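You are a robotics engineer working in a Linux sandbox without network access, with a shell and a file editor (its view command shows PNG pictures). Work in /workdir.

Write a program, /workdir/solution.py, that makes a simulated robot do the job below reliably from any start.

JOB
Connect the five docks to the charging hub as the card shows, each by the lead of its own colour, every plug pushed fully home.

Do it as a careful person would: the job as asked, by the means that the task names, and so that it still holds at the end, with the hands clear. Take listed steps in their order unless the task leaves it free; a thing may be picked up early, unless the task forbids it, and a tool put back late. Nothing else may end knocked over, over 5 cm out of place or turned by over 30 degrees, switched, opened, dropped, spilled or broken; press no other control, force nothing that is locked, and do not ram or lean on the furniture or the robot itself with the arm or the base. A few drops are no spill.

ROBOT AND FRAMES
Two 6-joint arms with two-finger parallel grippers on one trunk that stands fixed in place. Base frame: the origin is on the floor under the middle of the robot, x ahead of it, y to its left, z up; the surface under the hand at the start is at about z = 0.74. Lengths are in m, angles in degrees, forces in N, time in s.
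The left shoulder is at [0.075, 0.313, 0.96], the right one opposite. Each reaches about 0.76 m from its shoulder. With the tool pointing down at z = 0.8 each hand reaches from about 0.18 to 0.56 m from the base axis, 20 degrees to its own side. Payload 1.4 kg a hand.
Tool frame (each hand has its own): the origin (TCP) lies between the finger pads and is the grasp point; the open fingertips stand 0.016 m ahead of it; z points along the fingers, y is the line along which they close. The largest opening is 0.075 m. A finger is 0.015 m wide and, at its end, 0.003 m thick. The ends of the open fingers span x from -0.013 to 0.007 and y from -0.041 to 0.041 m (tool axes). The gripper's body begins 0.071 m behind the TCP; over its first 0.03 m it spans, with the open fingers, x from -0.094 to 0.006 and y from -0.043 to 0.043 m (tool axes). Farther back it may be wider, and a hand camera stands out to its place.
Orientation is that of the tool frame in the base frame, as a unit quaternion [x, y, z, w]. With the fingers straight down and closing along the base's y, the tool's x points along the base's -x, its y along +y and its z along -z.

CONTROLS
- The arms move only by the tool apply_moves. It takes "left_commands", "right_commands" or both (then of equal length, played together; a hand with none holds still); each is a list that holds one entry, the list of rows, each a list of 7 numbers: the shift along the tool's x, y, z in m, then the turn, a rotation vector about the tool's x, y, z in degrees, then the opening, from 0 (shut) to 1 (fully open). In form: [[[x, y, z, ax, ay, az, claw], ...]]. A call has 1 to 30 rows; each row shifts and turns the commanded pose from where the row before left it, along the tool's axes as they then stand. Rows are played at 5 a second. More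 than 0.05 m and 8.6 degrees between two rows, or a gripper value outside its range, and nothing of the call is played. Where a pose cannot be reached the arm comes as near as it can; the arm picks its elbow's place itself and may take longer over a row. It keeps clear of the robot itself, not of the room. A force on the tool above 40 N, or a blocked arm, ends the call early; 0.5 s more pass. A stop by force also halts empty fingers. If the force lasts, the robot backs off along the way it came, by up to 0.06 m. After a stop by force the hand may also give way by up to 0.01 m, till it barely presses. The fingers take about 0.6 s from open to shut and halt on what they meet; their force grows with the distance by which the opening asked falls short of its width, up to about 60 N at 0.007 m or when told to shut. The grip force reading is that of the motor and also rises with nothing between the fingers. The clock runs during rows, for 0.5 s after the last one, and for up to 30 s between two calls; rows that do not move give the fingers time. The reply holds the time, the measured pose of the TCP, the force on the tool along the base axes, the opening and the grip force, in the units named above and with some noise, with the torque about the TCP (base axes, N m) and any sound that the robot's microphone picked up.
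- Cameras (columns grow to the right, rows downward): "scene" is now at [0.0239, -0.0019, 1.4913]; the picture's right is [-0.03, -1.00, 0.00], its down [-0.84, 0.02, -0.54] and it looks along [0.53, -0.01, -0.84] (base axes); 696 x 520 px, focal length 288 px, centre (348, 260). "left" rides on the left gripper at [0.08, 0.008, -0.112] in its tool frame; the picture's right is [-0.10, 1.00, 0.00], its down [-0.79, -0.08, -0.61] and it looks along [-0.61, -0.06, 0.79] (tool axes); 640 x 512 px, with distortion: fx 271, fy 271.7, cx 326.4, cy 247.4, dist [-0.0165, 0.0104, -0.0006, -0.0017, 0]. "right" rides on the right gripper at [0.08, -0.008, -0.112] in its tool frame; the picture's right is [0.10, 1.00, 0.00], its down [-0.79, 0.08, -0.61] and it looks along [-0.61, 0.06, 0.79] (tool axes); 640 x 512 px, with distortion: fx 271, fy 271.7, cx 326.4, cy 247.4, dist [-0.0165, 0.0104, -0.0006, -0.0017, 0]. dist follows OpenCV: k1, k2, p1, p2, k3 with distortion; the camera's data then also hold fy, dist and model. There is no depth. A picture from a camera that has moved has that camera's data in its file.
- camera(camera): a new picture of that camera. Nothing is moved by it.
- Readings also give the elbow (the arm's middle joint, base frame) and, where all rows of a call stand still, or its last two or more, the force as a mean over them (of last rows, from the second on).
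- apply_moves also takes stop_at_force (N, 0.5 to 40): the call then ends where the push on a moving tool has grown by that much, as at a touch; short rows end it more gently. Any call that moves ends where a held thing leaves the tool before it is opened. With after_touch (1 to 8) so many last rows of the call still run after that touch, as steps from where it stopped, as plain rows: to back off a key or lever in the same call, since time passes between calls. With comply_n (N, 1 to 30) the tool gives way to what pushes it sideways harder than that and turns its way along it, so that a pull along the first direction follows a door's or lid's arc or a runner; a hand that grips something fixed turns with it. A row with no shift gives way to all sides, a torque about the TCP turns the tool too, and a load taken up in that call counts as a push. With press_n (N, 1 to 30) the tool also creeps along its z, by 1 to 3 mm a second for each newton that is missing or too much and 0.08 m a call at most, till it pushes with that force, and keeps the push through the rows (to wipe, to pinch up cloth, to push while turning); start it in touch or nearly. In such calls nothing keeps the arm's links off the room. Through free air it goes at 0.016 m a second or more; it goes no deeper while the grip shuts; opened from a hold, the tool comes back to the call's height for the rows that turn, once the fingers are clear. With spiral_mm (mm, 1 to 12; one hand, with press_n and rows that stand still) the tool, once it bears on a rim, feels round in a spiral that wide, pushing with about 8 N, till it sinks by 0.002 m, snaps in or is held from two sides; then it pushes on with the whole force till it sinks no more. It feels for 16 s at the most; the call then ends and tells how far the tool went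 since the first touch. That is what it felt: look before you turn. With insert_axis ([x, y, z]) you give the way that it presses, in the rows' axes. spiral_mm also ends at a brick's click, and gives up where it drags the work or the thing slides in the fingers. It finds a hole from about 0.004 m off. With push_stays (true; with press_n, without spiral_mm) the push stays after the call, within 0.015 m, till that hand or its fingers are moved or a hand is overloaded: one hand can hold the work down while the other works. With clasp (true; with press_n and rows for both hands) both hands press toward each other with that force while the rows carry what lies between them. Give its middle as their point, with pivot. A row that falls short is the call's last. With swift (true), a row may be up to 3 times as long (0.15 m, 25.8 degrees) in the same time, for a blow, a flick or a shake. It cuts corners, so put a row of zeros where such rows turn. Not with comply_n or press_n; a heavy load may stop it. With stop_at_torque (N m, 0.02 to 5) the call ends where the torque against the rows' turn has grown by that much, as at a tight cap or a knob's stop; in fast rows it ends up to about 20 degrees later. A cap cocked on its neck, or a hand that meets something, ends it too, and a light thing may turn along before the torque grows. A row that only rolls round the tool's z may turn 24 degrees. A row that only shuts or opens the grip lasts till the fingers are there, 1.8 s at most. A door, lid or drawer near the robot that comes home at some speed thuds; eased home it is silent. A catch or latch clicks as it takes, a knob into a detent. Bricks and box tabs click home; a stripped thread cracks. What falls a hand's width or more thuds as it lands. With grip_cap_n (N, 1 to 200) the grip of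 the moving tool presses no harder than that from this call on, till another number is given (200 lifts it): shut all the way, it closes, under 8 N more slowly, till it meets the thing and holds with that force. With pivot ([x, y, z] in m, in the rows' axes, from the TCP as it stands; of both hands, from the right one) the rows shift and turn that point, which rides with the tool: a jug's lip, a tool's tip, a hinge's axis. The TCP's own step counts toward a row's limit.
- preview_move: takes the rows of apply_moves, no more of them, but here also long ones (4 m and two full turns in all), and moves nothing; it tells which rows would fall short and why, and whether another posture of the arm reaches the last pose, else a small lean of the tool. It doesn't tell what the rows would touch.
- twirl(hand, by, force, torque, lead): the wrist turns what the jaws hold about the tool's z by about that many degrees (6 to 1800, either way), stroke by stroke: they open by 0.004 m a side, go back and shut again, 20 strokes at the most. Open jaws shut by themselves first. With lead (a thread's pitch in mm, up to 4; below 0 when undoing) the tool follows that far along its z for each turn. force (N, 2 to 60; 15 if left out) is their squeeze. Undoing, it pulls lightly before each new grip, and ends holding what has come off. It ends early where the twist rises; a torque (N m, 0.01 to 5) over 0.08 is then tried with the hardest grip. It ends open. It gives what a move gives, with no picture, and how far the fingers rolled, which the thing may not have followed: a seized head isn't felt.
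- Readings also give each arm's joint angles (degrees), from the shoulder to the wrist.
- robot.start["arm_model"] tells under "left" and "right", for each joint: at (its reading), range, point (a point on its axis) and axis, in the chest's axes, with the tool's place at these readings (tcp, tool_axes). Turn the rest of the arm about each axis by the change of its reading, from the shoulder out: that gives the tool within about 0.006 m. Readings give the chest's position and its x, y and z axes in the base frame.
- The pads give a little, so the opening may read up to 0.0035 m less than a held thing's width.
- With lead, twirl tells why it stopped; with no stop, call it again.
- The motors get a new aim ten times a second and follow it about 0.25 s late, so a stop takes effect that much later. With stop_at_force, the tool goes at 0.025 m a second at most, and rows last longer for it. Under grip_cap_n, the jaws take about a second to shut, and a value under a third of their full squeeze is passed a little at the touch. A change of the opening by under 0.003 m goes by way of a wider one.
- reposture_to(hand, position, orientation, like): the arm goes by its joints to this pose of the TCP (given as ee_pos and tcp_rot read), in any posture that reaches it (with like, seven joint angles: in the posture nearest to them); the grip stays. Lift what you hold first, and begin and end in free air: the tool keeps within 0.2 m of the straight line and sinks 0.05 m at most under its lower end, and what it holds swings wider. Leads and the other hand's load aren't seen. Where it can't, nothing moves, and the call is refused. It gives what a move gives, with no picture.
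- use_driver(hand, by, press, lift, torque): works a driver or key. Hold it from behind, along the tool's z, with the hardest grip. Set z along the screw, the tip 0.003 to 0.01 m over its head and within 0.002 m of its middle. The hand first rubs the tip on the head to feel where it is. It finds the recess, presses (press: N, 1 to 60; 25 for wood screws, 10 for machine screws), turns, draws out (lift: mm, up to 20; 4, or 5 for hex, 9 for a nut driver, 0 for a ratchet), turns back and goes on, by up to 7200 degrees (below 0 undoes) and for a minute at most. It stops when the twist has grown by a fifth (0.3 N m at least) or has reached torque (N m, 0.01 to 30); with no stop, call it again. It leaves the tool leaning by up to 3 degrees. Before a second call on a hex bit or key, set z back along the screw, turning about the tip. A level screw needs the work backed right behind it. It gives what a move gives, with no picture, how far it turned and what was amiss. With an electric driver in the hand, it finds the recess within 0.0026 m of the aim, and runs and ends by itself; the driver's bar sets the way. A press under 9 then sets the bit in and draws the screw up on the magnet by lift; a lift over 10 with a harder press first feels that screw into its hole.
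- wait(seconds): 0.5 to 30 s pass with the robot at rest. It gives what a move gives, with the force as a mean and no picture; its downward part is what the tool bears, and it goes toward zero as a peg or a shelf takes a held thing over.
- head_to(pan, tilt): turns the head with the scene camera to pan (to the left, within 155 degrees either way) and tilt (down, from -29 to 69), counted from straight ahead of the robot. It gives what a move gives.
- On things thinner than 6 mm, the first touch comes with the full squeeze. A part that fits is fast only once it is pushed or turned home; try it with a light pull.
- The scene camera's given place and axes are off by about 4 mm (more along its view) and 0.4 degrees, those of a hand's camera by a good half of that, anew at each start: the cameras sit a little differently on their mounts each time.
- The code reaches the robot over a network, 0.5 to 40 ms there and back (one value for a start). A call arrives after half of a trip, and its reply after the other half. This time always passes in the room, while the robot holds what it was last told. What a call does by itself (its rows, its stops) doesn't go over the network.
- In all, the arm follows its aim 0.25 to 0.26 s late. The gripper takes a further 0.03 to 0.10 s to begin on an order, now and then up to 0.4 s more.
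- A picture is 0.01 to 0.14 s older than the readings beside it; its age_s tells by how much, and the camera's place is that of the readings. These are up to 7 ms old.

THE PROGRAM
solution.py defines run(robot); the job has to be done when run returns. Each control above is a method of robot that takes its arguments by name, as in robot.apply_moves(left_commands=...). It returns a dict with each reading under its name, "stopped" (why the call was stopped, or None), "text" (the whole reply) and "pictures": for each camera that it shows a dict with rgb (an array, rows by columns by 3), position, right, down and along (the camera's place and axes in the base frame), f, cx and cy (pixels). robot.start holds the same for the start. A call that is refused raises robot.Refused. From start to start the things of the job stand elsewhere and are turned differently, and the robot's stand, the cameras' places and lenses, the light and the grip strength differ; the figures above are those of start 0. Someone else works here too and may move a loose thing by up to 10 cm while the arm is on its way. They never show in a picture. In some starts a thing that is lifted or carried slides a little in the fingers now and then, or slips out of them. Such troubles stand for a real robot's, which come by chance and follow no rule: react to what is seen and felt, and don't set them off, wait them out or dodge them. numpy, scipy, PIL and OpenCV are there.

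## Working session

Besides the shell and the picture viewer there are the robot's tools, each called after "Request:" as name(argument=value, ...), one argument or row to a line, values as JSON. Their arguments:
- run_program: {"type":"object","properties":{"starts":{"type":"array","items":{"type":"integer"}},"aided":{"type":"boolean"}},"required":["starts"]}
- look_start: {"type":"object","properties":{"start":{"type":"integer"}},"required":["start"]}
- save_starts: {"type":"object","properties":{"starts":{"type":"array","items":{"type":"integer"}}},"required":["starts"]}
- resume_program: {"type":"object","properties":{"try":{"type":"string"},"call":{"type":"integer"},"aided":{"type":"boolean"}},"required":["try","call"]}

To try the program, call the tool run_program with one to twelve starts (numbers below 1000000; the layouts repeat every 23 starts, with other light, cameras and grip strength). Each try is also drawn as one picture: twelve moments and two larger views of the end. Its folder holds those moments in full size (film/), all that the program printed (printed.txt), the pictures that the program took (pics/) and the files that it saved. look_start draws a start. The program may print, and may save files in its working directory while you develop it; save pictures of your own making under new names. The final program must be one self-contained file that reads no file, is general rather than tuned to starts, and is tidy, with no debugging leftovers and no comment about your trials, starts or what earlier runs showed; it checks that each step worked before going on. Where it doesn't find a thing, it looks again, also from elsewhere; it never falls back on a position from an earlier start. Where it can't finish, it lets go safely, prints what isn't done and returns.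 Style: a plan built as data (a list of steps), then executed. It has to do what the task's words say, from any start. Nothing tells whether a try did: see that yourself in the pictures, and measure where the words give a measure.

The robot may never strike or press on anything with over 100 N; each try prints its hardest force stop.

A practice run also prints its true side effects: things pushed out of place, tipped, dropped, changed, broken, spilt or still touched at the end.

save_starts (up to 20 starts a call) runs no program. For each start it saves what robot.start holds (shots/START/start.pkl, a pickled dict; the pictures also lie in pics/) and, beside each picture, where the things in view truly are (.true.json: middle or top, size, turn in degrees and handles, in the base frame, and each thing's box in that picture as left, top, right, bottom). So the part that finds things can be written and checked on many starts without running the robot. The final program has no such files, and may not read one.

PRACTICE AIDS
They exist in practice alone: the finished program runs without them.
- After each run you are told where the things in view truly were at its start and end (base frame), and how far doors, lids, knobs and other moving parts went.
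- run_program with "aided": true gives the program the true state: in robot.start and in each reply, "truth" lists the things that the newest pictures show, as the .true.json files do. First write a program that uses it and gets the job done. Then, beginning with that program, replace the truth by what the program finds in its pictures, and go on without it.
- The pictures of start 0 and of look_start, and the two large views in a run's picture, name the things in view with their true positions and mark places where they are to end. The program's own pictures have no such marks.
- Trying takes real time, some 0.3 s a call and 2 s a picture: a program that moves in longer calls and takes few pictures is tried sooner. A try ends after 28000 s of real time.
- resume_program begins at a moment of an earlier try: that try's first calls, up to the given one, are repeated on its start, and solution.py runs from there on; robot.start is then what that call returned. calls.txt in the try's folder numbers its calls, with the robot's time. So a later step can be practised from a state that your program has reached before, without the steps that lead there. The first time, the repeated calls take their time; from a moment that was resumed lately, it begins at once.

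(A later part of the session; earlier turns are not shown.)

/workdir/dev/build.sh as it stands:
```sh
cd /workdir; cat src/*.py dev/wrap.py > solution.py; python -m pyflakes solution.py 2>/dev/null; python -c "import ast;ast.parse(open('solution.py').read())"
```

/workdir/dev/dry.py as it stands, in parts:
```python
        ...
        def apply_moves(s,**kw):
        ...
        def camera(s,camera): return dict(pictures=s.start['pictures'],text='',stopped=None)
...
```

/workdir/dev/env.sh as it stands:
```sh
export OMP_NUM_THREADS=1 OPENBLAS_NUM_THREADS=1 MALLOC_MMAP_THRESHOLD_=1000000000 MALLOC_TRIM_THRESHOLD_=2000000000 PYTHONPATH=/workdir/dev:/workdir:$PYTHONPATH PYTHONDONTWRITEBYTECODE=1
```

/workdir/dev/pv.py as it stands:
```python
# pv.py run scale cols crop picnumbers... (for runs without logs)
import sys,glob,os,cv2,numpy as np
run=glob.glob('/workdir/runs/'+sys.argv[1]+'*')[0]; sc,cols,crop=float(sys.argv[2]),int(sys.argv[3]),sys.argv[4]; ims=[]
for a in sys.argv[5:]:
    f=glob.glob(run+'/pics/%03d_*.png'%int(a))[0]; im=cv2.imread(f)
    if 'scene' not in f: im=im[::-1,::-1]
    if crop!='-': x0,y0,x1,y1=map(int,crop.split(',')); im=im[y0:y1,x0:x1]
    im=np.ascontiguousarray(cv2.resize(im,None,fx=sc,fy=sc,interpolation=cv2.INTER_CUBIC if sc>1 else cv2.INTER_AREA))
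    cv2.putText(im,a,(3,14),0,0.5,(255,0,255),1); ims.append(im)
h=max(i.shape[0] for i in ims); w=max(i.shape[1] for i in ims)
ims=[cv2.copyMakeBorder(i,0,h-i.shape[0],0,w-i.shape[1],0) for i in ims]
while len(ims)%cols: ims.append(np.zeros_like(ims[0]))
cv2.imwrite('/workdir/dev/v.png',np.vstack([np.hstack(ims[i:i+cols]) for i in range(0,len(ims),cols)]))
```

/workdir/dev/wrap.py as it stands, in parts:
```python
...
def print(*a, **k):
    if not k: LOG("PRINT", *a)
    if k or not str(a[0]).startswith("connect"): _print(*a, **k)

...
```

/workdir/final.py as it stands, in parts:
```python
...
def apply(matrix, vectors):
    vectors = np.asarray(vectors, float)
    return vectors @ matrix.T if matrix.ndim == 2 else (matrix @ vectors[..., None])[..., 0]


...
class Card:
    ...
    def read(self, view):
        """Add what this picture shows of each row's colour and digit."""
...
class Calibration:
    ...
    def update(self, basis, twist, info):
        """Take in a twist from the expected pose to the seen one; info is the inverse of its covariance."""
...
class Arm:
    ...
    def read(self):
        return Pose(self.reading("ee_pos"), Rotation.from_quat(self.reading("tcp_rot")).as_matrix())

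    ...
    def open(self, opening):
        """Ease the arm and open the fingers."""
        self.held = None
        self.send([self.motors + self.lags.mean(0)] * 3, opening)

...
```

View /workdir/dev/v.png

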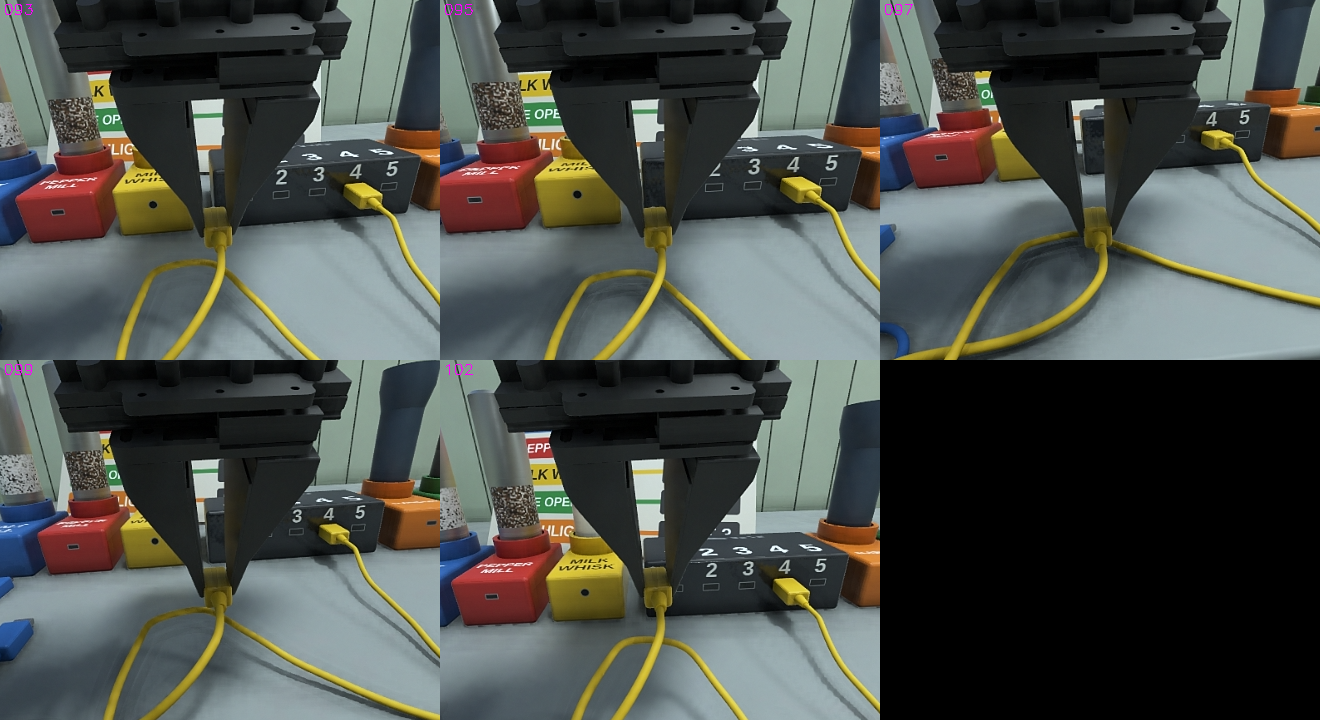

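Request:
resume_program(
  try="027_start231",
  call=60,
)

```text
start 231: the program ran to its end; ended at 124 s after 9 calls; force stops 0; side effects: yellow charge lead b is still touched; picture: runs/031_start231/film.png
truly, at the start (base frame, m): blue charging lead middle [0.413, 0.331, 0.743]; blue hub plug middle [0.363, 0.23, 0.746], turned 175.0 degrees; blue dock plug middle [0.447, 0.224, 0.746], turned 175.0 degrees; red charging lead middle [0.635, 0.433, 0.742]; red hub plug middle [0.62, 0.322, 0.746], turned -166.0 degrees; red dock plug middle [0.701, 0.344, 0.746], turned -166.0 degrees; yellow charging lead middle [0.366, 0.325, 0.742]; yellow hub plug middle [0.319, 0.222, 0.746], turned 178.0 degrees; yellow dock plug middle [0.403, 0.224, 0.746], turned 171.0 degrees; green charging lead middle [0.444, -0.52, 0.742]; green hub plug middle [0.396, -0.418, 0.746], turned 3.0 degrees; green dock plug middle [0.48, -0.413, 0.746], turned 3.0 degrees; orange charging lead middle [0.607, -0.445, 0.742]; orange hub plug middle [0.632, -0.336, 0.746], turned -35.0 degrees; orange dock plug middle [0.7, -0.385, 0.746], turned -35.0 degrees; cordless wine opener middle [0.559, -0.292, 0.875], turned -90.0 degrees
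truly, at the end (base frame, m): blue charging lead middle [0.29, 0.165, 0.742]; blue hub plug middle [0.37, 0.155, 0.746], turned -91.0 degrees; blue dock plug middle [0.449, 0.213, 0.746], turned -87.0 degrees; red charging lead middle [0.635, 0.433, 0.742]; red dock plug middle [0.701, 0.344, 0.746], turned -166.0 degrees; yellow charging lead middle [0.338, -0.004, 0.763]; yellow hub plug middle [0.47, -0.102, 0.77], turned -91.0 degrees; yellow dock plug middle [0.405, 0.018, 0.802], turned -88.0 degrees; green charging lead middle [0.444, -0.52, 0.742]; green hub plug middle [0.396, -0.418, 0.746], turned 3.0 degrees; green dock plug middle [0.48, -0.413, 0.746], turned 3.0 degrees; orange charging lead middle [0.607, -0.445, 0.742]; orange hub plug middle [0.632, -0.336, 0.746], turned -35.0 degrees; orange dock plug middle [0.7, -0.385, 0.746], turned -35.0 degrees; cordless milk whisk middle [0.559, 0.072, 0.872], turned -90.0 degrees; cordless pepper mill middle [0.559, 0.152, 0.862], turned -90.0 degrees
[0.394, 0.012, 0.781] [-0.4, 0.1, 0.5]
[0.3433, 0.0138, 0.7649] [1.2, -2.0, -0.4]
[0.3379, 0.0172, 0.7924] [0.1, 0.4, -0.7]
[0.3913, 0.0125, 0.8196] [-1.2, 2.4, -0.6]
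```

```bash
cd /workdir && . dev/env.sh && P=$(ls runs/031_start231/pics | grep png | cut -c1-3 | tail -5); python dev/pv.py 031_start231 0.8 3 100,60,540,420 $P
```

```text
(no output)
```

View /workdir/dev/v.png

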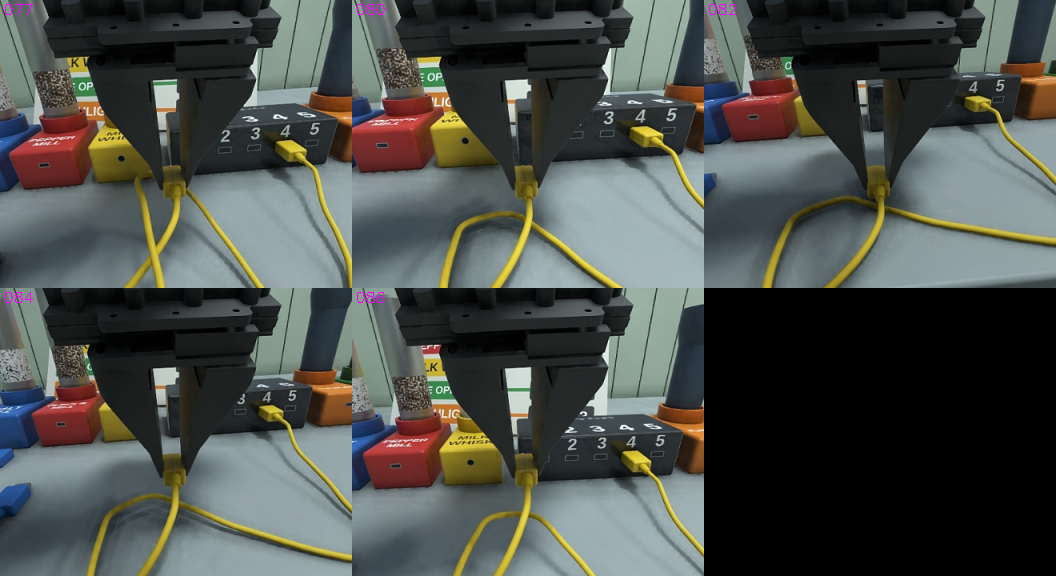

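```bash
cd /workdir && cat > solution.py <<'E'
import numpy as np
from scipy.spatial.transform import Rotation as Ro
def run(robot):
    S=dict(p=np.array(robot.start["left_ee_pos"]),R=Ro.from_quat(robot.start["left_tcp_rot"]))
    def go(p,R,n):
        rows=[]; p0,R0=S['p'],S['R']; w=(R0.inv()*R).as_rotvec()
        for i in range(n):
            Ri=R0*Ro.from_rotvec(w*i/n)
            rows.append([*Ri.inv().apply((np.array(p)-p0)/n),*np.degrees(w/n),0])
        r=robot.apply_moves(left_commands=[rows+[[0]*7]*2]); S.update(p=np.array(p),R=R); print(r["left_ee_pos"],r["left_contact_force"],r["stopped"])
    R0=S['R']; yaw=np.arctan2(-R0.as_matrix()[0,1],R0.as_matrix()[1,1]); print(S['p'],np.degrees(yaw))
    level=Ro.from_rotvec([0,0,-yaw])*R0; up=Ro.from_rotvec([0,-0.35,0])*level
    go(S['p']+[0,0,0.02],Ro.from_rotvec([0,0,yaw])*up,4)
    go([0.40,0.012,0.815],up,22)
    go([0.40,0.012,0.81],level,4)
    robot.camera(camera="left")
    for d in [(0,0,-0.046),(-0.05,0,0),(0,0,0.035),(0.05,0,0.008)]:
        go(S['p']+d,level,4)
        robot.camera(camera="left")
E
```

```text
(no output)
```

Request:
resume_program(
  try="027_start231",
  call=59,
)

```text
start 231: the program ran to its end; ended at 130 s after 12 calls; force stops 0; side effects: yellow charge lead b is still touched; picture: runs/032_start231/film.png
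truly, at the start (base frame, m): blue charging lead middle [0.413, 0.331, 0.743]; blue hub plug middle [0.363, 0.23, 0.746], turned 175.0 degrees; blue dock plug middle [0.447, 0.224, 0.746], turned 175.0 degrees; red charging lead middle [0.635, 0.433, 0.742]; red hub plug middle [0.62, 0.322, 0.746], turned -166.0 degrees; red dock plug middle [0.701, 0.344, 0.746], turned -166.0 degrees; yellow charging lead middle [0.366, 0.325, 0.742]; yellow hub plug middle [0.319, 0.222, 0.746], turned 178.0 degrees; yellow dock plug middle [0.403, 0.224, 0.746], turned 171.0 degrees; green charging lead middle [0.444, -0.52, 0.742]; green hub plug middle [0.396, -0.418, 0.746], turned 3.0 degrees; green dock plug middle [0.48, -0.413, 0.746], turned 3.0 degrees; orange charging lead middle [0.607, -0.445, 0.742]; orange hub plug middle [0.632, -0.336, 0.746], turned -35.0 degrees; orange dock plug middle [0.7, -0.385, 0.746], turned -35.0 degrees; cordless wine opener middle [0.559, -0.292, 0.875], turned -90.0 degrees
truly, at the end (base frame, m): blue charging lead middle [0.303, 0.185, 0.739]; blue hub plug middle [0.308, 0.069, 0.746], turned -146.0 degrees; blue dock plug middle [0.462, 0.209, 0.746], turned -107.0 degrees; red charging lead middle [0.635, 0.433, 0.742]; red dock plug middle [0.701, 0.344, 0.746], turned -166.0 degrees; yellow charging lead middle [0.354, 0.006, 0.762]; yellow hub plug middle [0.47, -0.102, 0.77], turned -91.0 degrees; yellow dock plug middle [0.419, 0.019, 0.804], turned -90.0 degrees; green charging lead middle [0.444, -0.52, 0.742]; green hub plug middle [0.396, -0.418, 0.746], turned 3.0 degrees; green dock plug middle [0.48, -0.413, 0.746], turned 3.0 degrees; orange charging lead middle [0.607, -0.445, 0.742]; orange hub plug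 middle [0.632, -0.336, 0.746], turned -35.0 degrees; orange dock plug middle [0.7, -0.385, 0.746], turned -35.0 degrees; cordless milk whisk middle [0.559, 0.072, 0.872], turned -90.0 degrees; cordless pepper mill middle [0.559, 0.152, 0.862], turned -90.0 degrees
[0.3987 0.1742 0.778 ] -111.26556217854488
[0.4042, 0.1748, 0.8088] [-2.9, -0.4, 0.2] None
[0.4052, 0.013, 0.8266] [-1.2, 1.3, 0.5] None
[0.4048, 0.0131, 0.823] [-1.8, 1.6, 0.4] None
[0.41, 0.0084, 0.783] [0.3, -0.5, 1.4] None
[0.3584, 0.0174, 0.7645] [1.5, -1.6, -0.5] None
[0.3561, 0.0196, 0.7957] [0.7, -0.3, -1.4] None
[0.4045, 0.0137, 0.8206] [-1.7, 2.1, 1.0] None
```

```bash
cd /workdir && . dev/env.sh && P=$(ls runs/032_start231/pics | grep png | cut -c1-3 | tail -5); python dev/pv.py 032_start231 0.8 3 100,60,540,420 $P
```

```text
(no output)
```

View /workdir/dev/v.png

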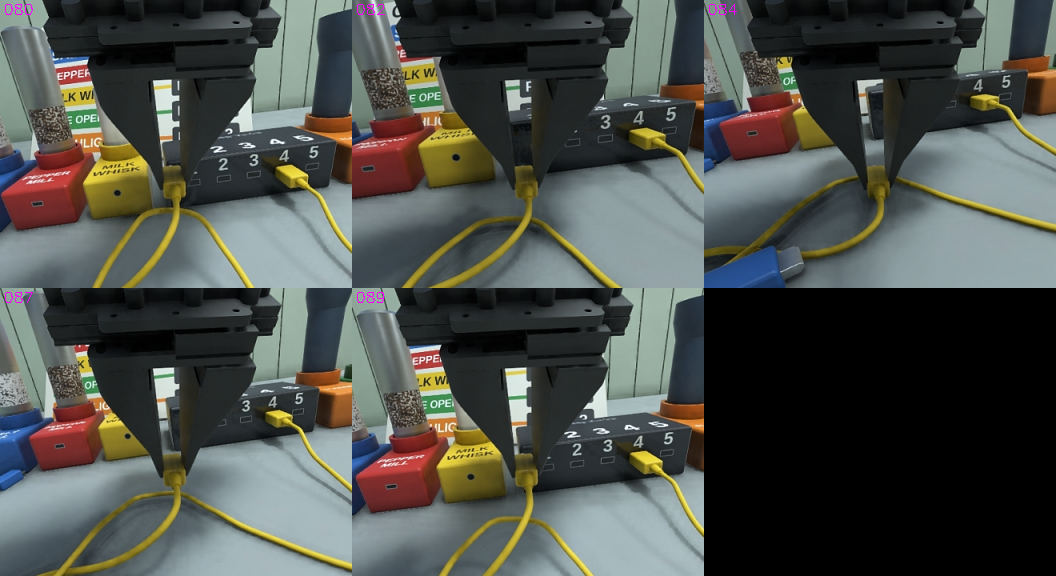

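```bash
cd /workdir && python - <<'E'
s=open('solution.py').read()
a=s.index("    level=Ro"); b=s.index("    for d in")
s=s[:a]+'''    level=Ro.from_rotvec([0,0,-yaw])*R0; up=Ro.from_rotvec([0,-0.5,0])*level
    go(S['p']+[0,0,0.03],Ro.from_rotvec([0,0,yaw])*up,5)
    go([0.39,0.09,0.815],Ro.from_rotvec([0,0,-0.9])*up,12); robot.camera(camera="left")
    go([0.39,0.05,0.815],Ro.from_rotvec([0,0,-0.4])*up,12); robot.camera(camera="left")
    go([0.40,0.012,0.815],up,12); robot.camera(camera="left")
    go([0.40,0.012,0.81],level,12)
    robot.camera(camera="left")
'''+s[b:]
open('solution.py','w').write(s)
E
```

```text
(no output)
```

Request:
resume_program(
  try="027_start231",
  call=59,
)

```text
start 231: the program ran to its end; ended at 136 s after 17 calls; force stops 0; side effects: yellow charge lead b is still touched; picture: runs/033_start231/film.png
truly, at the start (base frame, m): blue charging lead middle [0.413, 0.331, 0.743]; blue hub plug middle [0.363, 0.23, 0.746], turned 175.0 degrees; blue dock plug middle [0.447, 0.224, 0.746], turned 175.0 degrees; red charging lead middle [0.635, 0.433, 0.742]; red hub plug middle [0.62, 0.322, 0.746], turned -166.0 degrees; red dock plug middle [0.701, 0.344, 0.746], turned -166.0 degrees; yellow charging lead middle [0.366, 0.325, 0.742]; yellow hub plug middle [0.319, 0.222, 0.746], turned 178.0 degrees; yellow dock plug middle [0.403, 0.224, 0.746], turned 171.0 degrees; green charging lead middle [0.444, -0.52, 0.742]; green hub plug middle [0.396, -0.418, 0.746], turned 3.0 degrees; green dock plug middle [0.48, -0.413, 0.746], turned 3.0 degrees; orange charging lead middle [0.607, -0.445, 0.742]; orange hub plug middle [0.632, -0.336, 0.746], turned -35.0 degrees; orange dock plug middle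 [0.7, -0.385, 0.746], turned -35.0 degrees; cordless wine opener middle [0.559, -0.292, 0.875], turned -90.0 degrees
truly, at the end (base frame, m): blue charging lead middle [0.321, 0.196, 0.743]; blue hub plug middle [0.315, 0.08, 0.746], turned -156.0 degrees; blue dock plug middle [0.467, 0.2, 0.746], turned -114.0 degrees; red charging lead middle [0.635, 0.433, 0.742]; red dock plug middle [0.701, 0.344, 0.746], turned -166.0 degrees; yellow charging lead middle [0.36, 0.008, 0.757]; yellow hub plug middle [0.47, -0.102, 0.77], turned -91.0 degrees; yellow dock plug middle [0.42, 0.016, 0.792], turned -89.0 degrees; green charging lead middle [0.444, -0.52, 0.742]; green hub plug middle [0.396, -0.418, 0.746], turned 3.0 degrees; green dock plug middle [0.48, -0.413, 0.746], turned 3.0 degrees; orange charging lead middle [0.607, -0.445, 0.742]; orange hub plug middle [0.632, -0.336, 0.746], turned -35.0 degrees; orange dock plug middle [0.7, -0.385, 0.746], turned -35.0 degrees; cordless milk whisk middle [0.559, 0.072, 0.872], turned -90.0 degrees; cordless pepper mill middle [0.559, 0.152, 0.862], turned -90.0 degrees
[0.3987 0.1744 0.7781] -111.29054278189166
[0.4055, 0.1745, 0.8142] [-1.8, -0.3, 0.6] None
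[0.396, 0.0889, 0.8097] [1.5, 0.3, -0.3] None
[0.3977, 0.0495, 0.8182] [-1.5, 2.2, 0.9] None
[0.4078, 0.0111, 0.8161] [-0.5, 2.7, -0.1] None
[0.4061, 0.0096, 0.8124] [-1.6, 2.3, -0.5] None
[0.413, 0.0092, 0.7736] [-0.2, 0.7, 1.0] None
[0.3739, 0.0149, 0.7641] [2.9, 0.0, 1.6] None
[0.3581, 0.0181, 0.7838] [-0.1, 0.4, -1.2] None
[0.4055, 0.0096, 0.8089] [-2.2, 1.8, -0.7] None
```

```bash
cd /workdir && . dev/env.sh && P=$(ls runs/033_start231/pics | grep png | cut -c1-3 | tail -8); python dev/pv.py 033_start231 0.8 4 130,100,510,400 $P
```

```text
(no output)
```

View /workdir/dev/v.png

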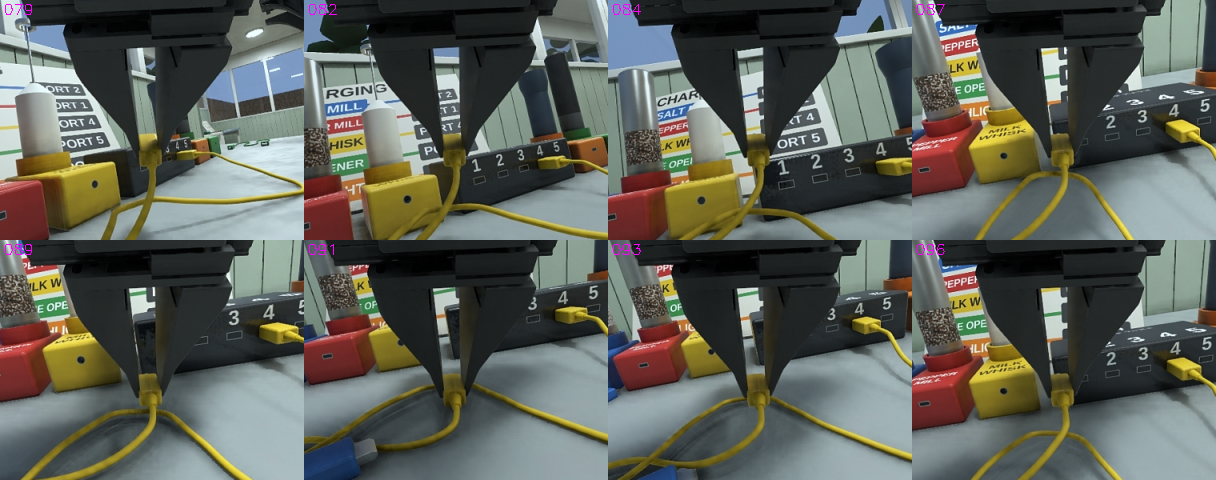

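```bash
cd /workdir && . dev/env.sh && sh dev/build.sh
```

```text
(no output)
```

Request:
run_program(
  starts=[242,243,244,245,246,247,248,249,250,251,252,254],
)

```text
start 242: the program ran to its end; ended at 423 s after 217 calls; force stops 0; side effects: none; picture: runs/034_start242/film.png
truly, at the start (base frame, m): blue charging lead middle [0.505, 0.371, 0.743]; blue hub plug middle [0.454, 0.272, 0.746], turned 174.0 degrees; blue dock plug middle [0.538, 0.265, 0.746], turned 176.0 degrees; red charging lead middle [0.552, 0.376, 0.742]; red hub plug middle [0.5, 0.277, 0.746], turned 174.0 degrees; red dock plug middle [0.583, 0.27, 0.746], turned 174.0 degrees; yellow charging lead middle [0.361, 0.286, 0.742]; yellow hub plug middle [0.345, 0.175, 0.746], turned -166.0 degrees; yellow dock plug middle [0.427, 0.195, 0.746], turned -166.0 degrees; green charging lead middle [0.377, -0.509, 0.742]; green hub plug middle [0.372, -0.397, 0.746], turned -20.0 degrees; green dock plug middle [0.451, -0.425, 0.746], turned -20.0 degrees; orange charging lead middle [0.587, -0.533, 0.742]; orange hub plug middle [0.553, -0.426, 0.746], turned -4.0 degrees; orange dock plug middle [0.636, -0.433, 0.746], turned -4.0 degrees; cordless flashlight middle [0.559, -0.262, 0.854], turned -90.0 degrees
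truly, at the end (base frame, m): blue charging lead middle [0.381, 0.052, 0.749]; blue hub plug middle [0.47, -0.088, 0.77], turned -91.0 degrees; blue dock plug middle [0.469, 0.182, 0.77], turned -90.0 degrees; red charging lead middle [0.368, 0.042, 0.75]; red hub plug middle [0.47, -0.056, 0.77], turned -91.0 degrees; red dock plug middle [0.469, 0.102, 0.77], turned -90.0 degrees; yellow charging lead middle [0.367, -0.071, 0.748]; yellow hub plug middle [0.47, -0.152, 0.77], turned -90.0 degrees; yellow dock plug middle [0.471, 0.022, 0.77], turned -90.0 degrees; green charging lead middle [0.371, -0.254, 0.749]; green hub plug middle [0.47, -0.185, 0.77], turned -88.0 degrees; green dock plug middle [0.471, -0.342, 0.77], turned -90.0 degrees; orange charging lead middle [0.369, -0.226, 0.75]; orange hub plug middle [0.47, -0.121, 0.77], turned -88.0 degrees; orange dock plug middle [0.469, -0.262, 0.77], turned -90.0 degrees; cordless wine opener middle [0.559, -0.342, 0.875], turned -90.0 degrees
Not connected: nothing

start 243: the program ran to its end; ended at 610 s after 312 calls; force stops 0; side effects: none; picture: runs/034_start243/film.png
truly, at the start (base frame, m): blue charging lead middle [0.426, 0.315, 0.744]; blue hub plug middle [0.367, 0.195, 0.746], turned -169.0 degrees; blue dock plug middle [0.45, 0.213, 0.746], turned -169.0 degrees; red charging lead middle [0.687, 0.376, 0.742]; yellow charging lead middle [0.403, 0.42, 0.742]; yellow hub plug middle [0.332, 0.333, 0.746], turned 163.0 degrees; yellow dock plug middle [0.412, 0.308, 0.746], turned 163.0 degrees; green charging lead middle [0.365, -0.436, 0.742]; green hub plug middle [0.343, -0.326, 0.746], turned -11.0 degrees; green dock plug middle [0.425, -0.341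, 0.746], turned -11.0 degrees; orange charging lead middle [0.542, -0.48, 0.742]; orange hub plug middle [0.509, -0.373, 0.746], turned -4.0 degrees; orange dock plug middle [0.592, -0.381, 0.746], turned -4.0 degrees; cordless flashlight middle [0.559, -0.212, 0.854], turned -90.0 degrees; cordless pepper mill middle [0.559, 0.152, 0.862], turned -90.0 degrees; cordless salt mill middle [0.559, 0.232, 0.862], turned -90.0 degrees
truly, at the end (base frame, m): blue charging lead middle [0.383, 0.03, 0.756]; blue hub plug middle [0.47, -0.038, 0.77], turned -88.0 degrees; blue dock plug middle [0.469, 0.232, 0.77], turned -90.0 degrees; red charging lead middle [0.356, 0.044, 0.749]; red hub plug middle [0.468, -0.009, 0.77], turned -78.0 degrees; red dock plug middle [0.469, 0.152, 0.77], turned -90.0 degrees; yellow charging lead middle [0.363, 0.0, 0.749]; yellow hub plug middle [0.47, -0.101, 0.77], turned -92.0 degrees; yellow dock plug middle [0.47, 0.072, 0.769], turned -88.0 degrees; green charging lead middle [0.371, -0.208, 0.749]; green hub plug middle [0.47, -0.134, 0.77], turned -90.0 degrees; green dock plug middle [0.471, -0.292, 0.77], turned -90.0 degrees; orange charging lead middle [0.37, -0.171, 0.751]; orange hub plug middle [0.47, -0.07, 0.77], turned -88.0 degrees; orange dock plug middle [0.469, -0.212, 0.77], turned -90.0 degrees; cordless wine opener middle [0.559, -0.292, 0.875], turned -90.0 degrees
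Not connected: nothing

start 244: the program ran to its end; ended at 448 s after 228 calls; force stops 0; side effects: none; picture: runs/034_start244/film.png
truly, at the start (base frame, m): blue charging lead middle [0.41, 0.296, 0.745]; blue hub plug middle [0.321, 0.194, 0.746], turned -174.0 degrees; blue dock plug middle [0.404, 0.205, 0.746], turned -174.0 degrees; red charging lead middle [0.689, 0.395, 0.742]; red hub plug middle [0.644, 0.292, 0.746], turned 178.0 degrees; red dock plug middle [0.728, 0.291, 0.746], turned 178.0 degrees; yellow charging lead middle [0.331, 0.365, 0.742]; yellow hub plug middle [0.338, 0.253, 0.746], turned -155.0 degrees; yellow dock plug middle [0.414, 0.288, 0.746], turned -155.0 degrees; green charging lead middle [0.348, -0.44, 0.742]; green hub plug middle [0.323, -0.331, 0.746], turned -9.0 degrees; green dock plug middle [0.406, -0.344, 0.746], turned -9.0 degrees; orange charging lead middle [0.633, -0.478, 0.742]; orange hub plug middle [0.606, -0.368, 0.746], turned -8.0 degrees; cordless salt mill middle [0.559, 0.232, 0.862], turned -90.0 degrees; cordless pepper mill middle [0.559, 0.152, 0.862], turned -90.0 degrees
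truly, at the end (base frame, m): blue charging lead middle [0.382, 0.153, 0.751]; blue hub plug middle [0.47, -0.038, 0.77], turned -92.0 degrees; blue dock plug middle [0.469, 0.232, 0.77], turned -88.0 degrees; red charging lead middle [0.367, 0.125, 0.75]; red hub plug middle [0.47, -0.005, 0.77], turned -92.0 degrees; red dock plug middle [0.469, 0.152, 0.77], turned -90.0 degrees; yellow charging lead middle [0.365, -0.019, 0.749]; yellow hub plug middle [0.47, -0.102, 0.77], turned -90.0 degrees; yellow dock plug middle [0.471, 0.072, 0.77], turned -90.0 degrees; green charging lead middle [0.374, -0.197, 0.748]; green hub plug middle [0.47, -0.134, 0.77], turned -90.0 degrees; green dock plug middle [0.471, -0.292, 0.77], turned -90.0 degrees; orange charging lead middle [0.369, -0.164, 0.751]; orange hub plug middle [0.47, -0.07, 0.77], turned -90.0 degrees; orange dock plug middle [0.469, -0.212, 0.77], turned -90.0 degrees; cordless wine opener middle [0.559, -0.292, 0.875], turned -90.0 degrees
Not connected: nothing

start 245: the program ran to its end; ended at 977 s after 535 calls; force stops 0; side effects: none; picture: runs/034_start245/film.png
truly, at the start (base frame, m): blue charging lead middle [0.489, 0.489, 0.742]; blue hub plug middle [0.44, 0.388, 0.746], turned 176.0 degrees; blue dock plug middle [0.524, 0.384, 0.746], turned 176.0 degrees; red charging lead middle [0.694, 0.453, 0.742]; yellow charging lead middle [0.375, 0.373, 0.742]; yellow hub plug middle [0.314, 0.28, 0.746], turned 169.0 degrees; yellow dock plug middle [0.396, 0.263, 0.746], turned 169.0 degrees; green charging lead middle [0.335, -0.349, 0.742]; green hub plug middle [0.361, -0.239, 0.746], turned -35.0 degrees; green dock plug middle [0.43, -0.287, 0.746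], turned -35.0 degrees; orange charging lead middle [0.662, -0.44, 0.742]; orange hub plug middle [0.6, -0.346, 0.746], turned 11.0 degrees; orange dock plug middle [0.682, -0.331, 0.746], turned 11.0 degrees; cordless pepper mill middle [0.559, 0.202, 0.862], turned -90.0 degrees; cordless milk whisk middle [0.559, 0.122, 0.872], turned -90.0 degrees; cordless salt mill middle [0.559, 0.282, 0.862], turned -90.0 degrees
truly, at the end (base frame, m): blue charging lead middle [0.364, 0.169, 0.747]; blue hub plug middle [0.47, 0.012, 0.77], turned -91.0 degrees; blue dock plug middle [0.468, 0.284, 0.769], turned -100.0 degrees; red charging lead middle [0.387, 0.204, 0.755]; red hub plug middle [0.47, 0.044, 0.77], turned -90.0 degrees; red dock plug middle [0.469, 0.202, 0.77], turned -91.0 degrees; yellow charging lead middle [0.4, 0.034, 0.767]; yellow hub plug middle [0.47, -0.052, 0.77], turned -90.0 degrees; yellow dock plug middle [0.466, 0.121, 0.77], turned -88.0 degrees; green charging lead middle [0.375, -0.14, 0.748]; green hub plug middle [0.47, -0.084, 0.77], turned -90.0 degrees; green dock plug middle [0.471, -0.242, 0.77], turned -90.0 degrees; orange charging lead middle [0.37, -0.118, 0.751]; orange hub plug middle [0.47, -0.02, 0.77], turned -89.0 degrees; orange dock plug middle [0.469, -0.162, 0.77], turned -90.0 degrees; cordless salt mill middle [0.559, 0.282, 0.862], turned -90.0 degrees
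Not connected: nothing

start 246: the program ran to its end; ended at 495 s after 268 calls; force stops 0; side effects: none; picture: runs/034_start246/film.png
truly, at the start (base frame, m): blue charging lead middle [0.487, 0.455, 0.742]; blue hub plug middle [0.435, 0.356, 0.746], turned 175.0 degrees; blue dock plug middle [0.519, 0.349, 0.746], turned 175.0 degrees; red charging lead middle [0.623, 0.446, 0.742]; red hub plug middle [0.598, 0.336, 0.746], turned -171.0 degrees; red dock plug middle [0.681, 0.351, 0.746], turned -171.0 degrees; yellow charging lead middle [0.398, 0.279, 0.742]; yellow hub plug middle [0.329, 0.19, 0.746], turned 165.0 degrees; yellow dock plug middle [0.41, 0.167, 0.746], turned 165.0 degrees; green charging lead middle [0.331, -0.432, 0.742]; green hub plug middle [0.337, -0.32, 0.746], turned -25.0 degrees; green dock plug middle [0.414, -0.355, 0.746], turned -25.0 degrees; orange charging lead middle [0.567, -0.481, 0.742]; orange hub plug middle [0.53, -0.374, 0.746], turned -3.0 degrees; orange dock plug middle [0.614, -0.38, 0.746], turned -3.0 degrees; cordless pepper mill middle [0.559, 0.152, 0.862], turned -90.0 degrees
truly, at the end (base frame, m): blue charging lead middle [0.37, 0.093, 0.752]; blue hub plug middle [0.47, -0.038, 0.77], turned -91.0 degrees; blue dock plug middle [0.469, 0.232, 0.77], turned -90.0 degrees; red charging lead middle [0.371, 0.119, 0.751]; red hub plug middle [0.47, -0.006, 0.77], turned -90.0 degrees; red dock plug middle [0.469, 0.152, 0.77], turned -91.0 degrees; yellow charging lead middle [0.364, -0.014, 0.748]; yellow hub plug middle [0.47, -0.102, 0.77], turned -90.0 degrees; yellow dock plug middle [0.471, 0.072, 0.77], turned -90.0 degrees; green charging lead middle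 [0.375, -0.193, 0.748]; green hub plug middle [0.47, -0.134, 0.77], turned -90.0 degrees; green dock plug middle [0.471, -0.292, 0.77], turned -90.0 degrees; orange charging lead middle [0.37, -0.168, 0.751]; orange hub plug middle [0.47, -0.071, 0.77], turned -88.0 degrees; orange dock plug middle [0.469, -0.212, 0.77], turned -89.0 degrees; cordless wine opener middle [0.559, -0.292, 0.875], turned -90.0 degrees
Not connected: nothing

start 247: the program ran to its end; ended at 483 s after 253 calls; force stops 0; side effects: none; picture: runs/034_start247/film.png
truly, at the start (base frame, m): blue charging lead middle [0.415, 0.256, 0.743]; blue hub plug middle [0.324, 0.169, 0.746], turned 174.0 degrees; blue dock plug middle [0.407, 0.162, 0.746], turned 174.0 degrees; red charging lead middle [0.675, 0.321, 0.742]; red hub plug middle [0.587, 0.251, 0.746], turned 150.0 degrees; yellow charging lead middle [0.374, 0.364, 0.742]; yellow hub plug middle [0.312, 0.271, 0.746], turned 169.0 degrees; yellow dock plug middle [0.395, 0.254, 0.746], turned 169.0 degrees; green charging lead middle [0.444, -0.578, 0.742]; green hub plug middle [0.409, -0.471, 0.746], turned -3.0 degrees; green dock plug middle [0.492, -0.476, 0.746], turned -3.0 degrees; orange charging lead middle [0.56, -0.531, 0.743]; orange hub plug middle [0.513, -0.418, 0.746], turned -13.0 degrees; orange dock plug middle [0.594, -0.438, 0.746], turned -13.0 degrees; cordless wine opener middle [0.559, -0.342, 0.875], turned -90.0 degrees; cordless flashlight middle [0.559, -0.262, 0.854], turned -90.0 degrees
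truly, at the end (base frame, m): blue charging lead middle [0.402, 0.111, 0.75]; blue hub plug middle [0.47, -0.088, 0.77], turned -92.0 degrees; blue dock plug middle [0.469, 0.182, 0.77], turned -89.0 degrees; red charging lead middle [0.362, 0.064, 0.749]; red hub plug middle [0.47, -0.056, 0.77], turned -90.0 degrees; red dock plug middle [0.469, 0.102, 0.77], turned -90.0 degrees; yellow charging lead middle [0.372, -0.042, 0.749]; yellow hub plug middle [0.47, -0.152, 0.77], turned -91.0 degrees; yellow dock plug middle [0.471, 0.022, 0.77], turned -90.0 degrees; green charging lead middle [0.373, -0.248, 0.749]; green hub plug middle [0.47, -0.184, 0.77], turned -90.0 degrees; green dock plug middle [0.471, -0.342, 0.77], turned -90.0 degrees; orange charging lead middle [0.372, -0.229, 0.751]; orange hub plug middle [0.47, -0.12, 0.77], turned -90.0 degrees; orange dock plug middle [0.469, -0.262, 0.77], turned -90.0 degrees; cordless wine opener middle [0.559, -0.342, 0.875], turned -90.0 degrees
Not connected: nothing

start 248: the program ran to its end; ended at 539 s after 270 calls; force stops 0; side effects: none; picture: runs/034_start248/film.png
truly, at the start (base frame, m): blue charging lead middle [0.502, 0.327, 0.742]; blue hub plug middle [0.447, 0.229, 0.746], turned 172.0 degrees; blue dock plug middle [0.53, 0.219, 0.746], turned 172.0 degrees; red charging lead middle [0.654, 0.33, 0.742]; red hub plug middle [0.615, 0.225, 0.746], turned -179.0 degrees; red dock plug middle [0.699, 0.229, 0.746], turned -179.0 degrees; yellow charging lead middle [0.406, 0.172, 0.743]; yellow hub plug middle [0.366, 0.091, 0.746], turned 149.0 degrees; yellow dock plug middle [0.438, 0.047, 0.746], turned 149.0 degrees; green charging lead middle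 [0.421, -0.561, 0.742]; green hub plug middle [0.4, -0.45, 0.746], turned -11.0 degrees; green dock plug middle [0.482, -0.467, 0.746], turned -11.0 degrees; orange charging lead middle [0.612, -0.618, 0.742]; orange hub plug middle [0.544, -0.528, 0.746], turned 15.0 degrees; orange dock plug middle [0.626, -0.507, 0.746], turned 15.0 degrees; cordless flashlight middle [0.559, -0.312, 0.854], turned -90.0 degrees
truly, at the end (base frame, m): blue charging lead middle [0.374, -0.013, 0.75]; blue hub plug middle [0.47, -0.138, 0.77], turned -92.0 degrees; blue dock plug middle [0.469, 0.132, 0.77], turned -90.0 degrees; red charging lead middle [0.371, 0.009, 0.749]; red hub plug middle [0.47, -0.106, 0.77], turned -90.0 degrees; red dock plug middle [0.469, 0.052, 0.77], turned -90.0 degrees; yellow charging lead middle [0.373, -0.151, 0.749]; yellow hub plug middle [0.47, -0.202, 0.77], turned -90.0 degrees; yellow dock plug middle [0.471, -0.028, 0.77], turned -89.0 degrees; green charging lead middle [0.376, -0.294, 0.748]; green hub plug middle [0.47, -0.234, 0.77], turned -89.0 degrees; green dock plug middle [0.471, -0.392, 0.77], turned -90.0 degrees; orange charging lead middle [0.369, -0.262, 0.751]; orange hub plug middle [0.47, -0.171, 0.77], turned -87.0 degrees; orange dock plug middle [0.469, -0.312, 0.77], turned -90.0 degrees; cordless wine opener middle [0.559, -0.392, 0.875], turned -90.0 degrees
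Not connected: nothing

start 249: the program ran to its end; ended at 542 s after 281 calls; force stops 0; side effects: none; picture: runs/034_start249/film.png
truly, at the start (base frame, m): blue charging lead middle [0.505, 0.463, 0.742]; blue hub plug middle [0.439, 0.372, 0.746], turned 166.0 degrees; blue dock plug middle [0.521, 0.353, 0.746], turned 166.0 degrees; red charging lead middle [0.699, 0.424, 0.742]; red hub plug middle [0.619, 0.346, 0.746], turned 157.0 degrees; red dock plug middle [0.696, 0.313, 0.746], turned 157.0 degrees; yellow charging lead middle [0.374, 0.408, 0.744]; yellow hub plug middle [0.385, 0.338, 0.746], turned 163.0 degrees; yellow dock plug middle [0.466, 0.313, 0.746], turned 163.0 degrees; green charging lead middle [0.35, -0.448, 0.742]; green hub plug middle [0.371, -0.337, 0.746], turned -33.0 degrees; green dock plug middle [0.442, -0.383, 0.746], turned -33.0 degrees; orange charging lead middle [0.559, -0.517, 0.742]; orange hub plug middle [0.545, -0.406, 0.746], turned -15.0 degrees; orange dock plug middle [0.626, -0.429, 0.746], turned -15.0 degrees; cordless flashlight middle [0.559, -0.212, 0.854], turned -90.0 degrees
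truly, at the end (base frame, m): blue charging lead middle [0.378, 0.086, 0.749]; blue hub plug middle [0.47, -0.038, 0.77], turned -91.0 degrees; blue dock plug middle [0.469, 0.232, 0.77], turned -90.0 degrees; red charging lead middle [0.372, 0.112, 0.749]; red hub plug middle [0.47, -0.006, 0.77], turned -90.0 degrees; red dock plug middle [0.469, 0.152, 0.77], turned -91.0 degrees; yellow charging lead middle [0.385, -0.057, 0.75]; yellow hub plug middle [0.47, -0.102, 0.77], turned -90.0 degrees; yellow dock plug middle [0.471, 0.072, 0.77], turned -90.0 degrees; green charging lead middle [0.371, -0.208, 0.749]; green hub plug middle [0.47, -0.134, 0.77], turned -90.0 degrees; green dock plug middle [0.471, -0.292, 0.77], turned -90.0 degrees; orange charging lead middle [0.37, -0.172, 0.75]; orange hub plug middle [0.47, -0.07, 0.77], turned -90.0 degrees; orange dock plug middle [0.469, -0.212, 0.77], turned -90.0 degrees; cordless wine opener middle [0.559, -0.292, 0.875], turned -90.0 degrees
Not connected: nothing

start 250: the program ran to its end; ended at 515 s after 275 calls; force stops 0; side effects: none; picture: runs/034_start250/film.png
truly, at the start (base frame, m): blue charging lead middle [0.471, 0.548, 0.742]; blue hub plug middle [0.434, 0.442, 0.746], turned -177.0 degrees; blue dock plug middle [0.518, 0.447, 0.746], turned -177.0 degrees; red charging lead middle [0.616, 0.55, 0.742]; red hub plug middle [0.567, 0.449, 0.746], turned 176.0 degrees; yellow charging lead middle [0.371, 0.438, 0.742]; yellow hub plug middle [0.331, 0.336, 0.746], turned 177.0 degrees; yellow dock plug middle [0.415, 0.332, 0.746], turned 177.0 degrees; green charging lead middle [0.316, -0.353, 0.742]; green hub plug middle [0.327, -0.241, 0.746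], turned -28.0 degrees; green dock plug middle [0.401, -0.28, 0.746], turned -28.0 degrees; orange charging lead middle [0.715, -0.259, 0.742]; orange hub plug middle [0.643, -0.173, 0.746], turned 18.0 degrees; orange dock plug middle [0.724, -0.148, 0.746], turned 18.0 degrees; cordless salt mill middle [0.559, 0.332, 0.862], turned -90.0 degrees; cordless pepper mill middle [0.559, 0.252, 0.862], turned -90.0 degrees
truly, at the end (base frame, m): blue charging lead middle [0.389, 0.188, 0.75]; blue hub plug middle [0.47, 0.062, 0.77], turned -91.0 degrees; blue dock plug middle [0.469, 0.332, 0.77], turned -90.0 degrees; red charging lead middle [0.363, 0.215, 0.755]; red hub plug middle [0.47, 0.094, 0.77], turned -90.0 degrees; red dock plug middle [0.469, 0.252, 0.77], turned -90.0 degrees; yellow charging lead middle [0.365, 0.076, 0.748]; yellow hub plug middle [0.47, -0.002, 0.77], turned -92.0 degrees; yellow dock plug middle [0.471, 0.172, 0.77], turned -90.0 degrees; green charging lead middle [0.375, -0.093, 0.748]; green hub plug middle [0.47, -0.034, 0.77], turned -89.0 degrees; green dock plug middle [0.47, -0.192, 0.77], turned -90.0 degrees; orange charging lead middle [0.369, -0.056, 0.75]; orange hub plug middle [0.47, 0.03, 0.77], turned -90.0 degrees; orange dock plug middle [0.469, -0.112, 0.77], turned -90.0 degrees; cordless salt mill middle [0.559, 0.332, 0.862], turned -90.0 degrees
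Not connected: nothing

start 251: the program ran to its end; ended at 574 s after 314 calls; force stops 1, the hardest at 40 N; side effects: none; picture: runs/034_start251/film.png
truly, at the start (base frame, m): blue charging lead middle [0.499, 0.463, 0.742]; blue hub plug middle [0.45, 0.362, 0.746], turned 176.0 degrees; blue dock plug middle [0.533, 0.357, 0.746], turned 176.0 degrees; red charging lead middle [0.652, 0.465, 0.742]; red hub plug middle [0.588, 0.373, 0.746], turned 167.0 degrees; red dock plug middle [0.67, 0.356, 0.746], turned 167.0 degrees; yellow charging lead middle [0.391, 0.389, 0.744]; yellow hub plug middle [0.391, 0.32, 0.746], turned 152.0 degrees; yellow dock plug middle [0.465, 0.28, 0.746], turned 152.0 degrees; green charging lead middle [0.421, -0.405, 0.742]; green hub plug middle [0.343, -0.324, 0.746], turned 22.0 degrees; green dock plug middle [0.421, -0.292, 0.746], turned 22.0 degrees; orange charging lead middle [0.627, -0.476, 0.742]; orange hub plug middle [0.57, -0.379, 0.746], turned 8.0 degrees; cordless flashlight middle [0.559, -0.212, 0.854], turned -90.0 degrees; cordless milk whisk middle [0.559, 0.072, 0.872], turned -90.0 degrees
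truly, at the end (base frame, m): blue charging lead middle [0.377, 0.09, 0.749]; blue hub plug middle [0.47, -0.038, 0.77], turned -91.0 degrees; blue dock plug middle [0.469, 0.232, 0.77], turned -89.0 degrees; red charging lead middle [0.371, 0.107, 0.749]; red hub plug middle [0.47, -0.006, 0.77], turned -90.0 degrees; red dock plug middle [0.469, 0.152, 0.77], turned -90.0 degrees; yellow charging lead middle [0.383, -0.061, 0.75]; yellow hub plug middle [0.47, -0.102, 0.77], turned -90.0 degrees; yellow dock plug middle [0.471, 0.072, 0.77], turned -90.0 degrees; green charging lead middle [0.369, -0.205, 0.748]; green hub plug middle [0.47, -0.134, 0.77], turned -89.0 degrees; green dock plug middle [0.47, -0.292, 0.769], turned -90.0 degrees; orange charging lead middle [0.37, -0.18, 0.75]; orange hub plug middle [0.47, -0.07, 0.77], turned -90.0 degrees; orange dock plug middle [0.469, -0.212, 0.77], turned -89.0 degrees; cordless wine opener middle [0.559, -0.292, 0.875], turned -90.0 degrees
Not connected: nothing

start 252: the program ran to its end; ended at 561 s after 285 calls; force stops 0; side effects: none; picture: runs/034_start252/film.png
truly, at the start (base frame, m): blue charging lead middle [0.488, 0.536, 0.742]; blue hub plug middle [0.431, 0.439, 0.746], turned 171.0 degrees; blue dock plug middle [0.514, 0.428, 0.746], turned 171.0 degrees; red charging lead middle [0.716, 0.413, 0.742]; red hub plug middle [0.687, 0.304, 0.746], turned -173.0 degrees; red dock plug middle [0.77, 0.316, 0.746], turned -173.0 degrees; yellow charging lead middle [0.365, 0.387, 0.742]; yellow hub plug middle [0.315, 0.293, 0.746], turned 167.0 degrees; yellow dock plug middle [0.397, 0.274, 0.746], turned 167.0 degrees; green charging lead middle [0.421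, -0.295, 0.743]; green hub plug middle [0.337, -0.174, 0.746], turned 14.0 degrees; green dock plug middle [0.419, -0.153, 0.746], turned 14.0 degrees; orange charging lead middle [0.491, -0.382, 0.742]; orange hub plug middle [0.461, -0.274, 0.746], turned -6.0 degrees; orange dock plug middle [0.545, -0.284, 0.746], turned -6.0 degrees; cordless pepper mill middle [0.559, 0.252, 0.862], turned -90.0 degrees
truly, at the end (base frame, m): blue charging lead middle [0.368, 0.196, 0.751]; blue hub plug middle [0.47, 0.062, 0.77], turned -91.0 degrees; blue dock plug middle [0.469, 0.332, 0.77], turned -88.0 degrees; red charging lead middle [0.367, 0.201, 0.751]; red hub plug middle [0.47, 0.094, 0.77], turned -92.0 degrees; red dock plug middle [0.469, 0.252, 0.77], turned -90.0 degrees; yellow charging lead middle [0.365, 0.074, 0.748]; yellow hub plug middle [0.47, -0.002, 0.77], turned -91.0 degrees; yellow dock plug middle [0.471, 0.172, 0.77], turned -90.0 degrees; green charging lead middle [0.338, -0.15, 0.748]; green hub plug middle [0.47, -0.034, 0.77], turned -90.0 degrees; green dock plug middle [0.47, -0.192, 0.77], turned -90.0 degrees; orange charging lead middle [0.367, -0.061, 0.75]; orange hub plug middle [0.47, 0.03, 0.77], turned -89.0 degrees; orange dock plug middle [0.469, -0.112, 0.77], turned -90.0 degrees; cordless salt mill middle [0.559, 0.332, 0.862], turned -90.0 degrees
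Not connected: nothing

start 254: the program ran to its end; ended at 521 s after 271 calls; force stops 0; side effects: none; picture: runs/034_start254/film.png
truly, at the start (base frame, m): blue charging lead middle [0.413, 0.331, 0.743]; blue hub plug middle [0.363, 0.23, 0.746], turned 175.0 degrees; blue dock plug middle [0.447, 0.224, 0.746], turned 175.0 degrees; red charging lead middle [0.635, 0.433, 0.742]; red hub plug middle [0.62, 0.322, 0.746], turned -166.0 degrees; red dock plug middle [0.701, 0.344, 0.746], turned -166.0 degrees; yellow charging lead middle [0.366, 0.325, 0.742]; yellow hub plug middle [0.319, 0.222, 0.746], turned 178.0 degrees; yellow dock plug middle [0.403, 0.224, 0.746], turned 171.0 degrees; green charging lead middle [0.444, -0.52, 0.742]; green hub plug middle [0.396, -0.418, 0.746], turned 3.0 degrees; green dock plug middle [0.48, -0.413, 0.746], turned 3.0 degrees; orange charging lead middle [0.607, -0.445, 0.742]; orange dock plug middle [0.7, -0.385, 0.746], turned -35.0 degrees; cordless pepper mill middle [0.559, 0.152, 0.862], turned -90.0 degrees; cordless flashlight middle [0.559, -0.212, 0.854], turned -90.0 degrees
truly, at the end (base frame, m): blue charging lead middle [0.386, 0.055, 0.755]; blue hub plug middle [0.47, -0.038, 0.77], turned -91.0 degrees; blue dock plug middle [0.469, 0.232, 0.77], turned -90.0 degrees; red charging lead middle [0.368, 0.097, 0.749]; red hub plug middle [0.47, -0.006, 0.771], turned -91.0 degrees; red dock plug middle [0.469, 0.152, 0.77], turned -90.0 degrees; yellow charging lead middle [0.392, 0.004, 0.749]; yellow hub plug middle [0.47, -0.102, 0.77], turned -90.0 degrees; yellow dock plug middle [0.47, 0.072, 0.769], turned -90.0 degrees; green charging lead middle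 [0.37, -0.201, 0.749]; green hub plug middle [0.47, -0.134, 0.77], turned -90.0 degrees; green dock plug middle [0.471, -0.292, 0.77], turned -90.0 degrees; orange charging lead middle [0.367, -0.178, 0.751]; orange hub plug middle [0.47, -0.07, 0.77], turned -90.0 degrees; orange dock plug middle [0.469, -0.212, 0.77], turned -89.0 degrees; cordless wine opener middle [0.559, -0.292, 0.875], turned -90.0 degrees
Not connected: nothing
```

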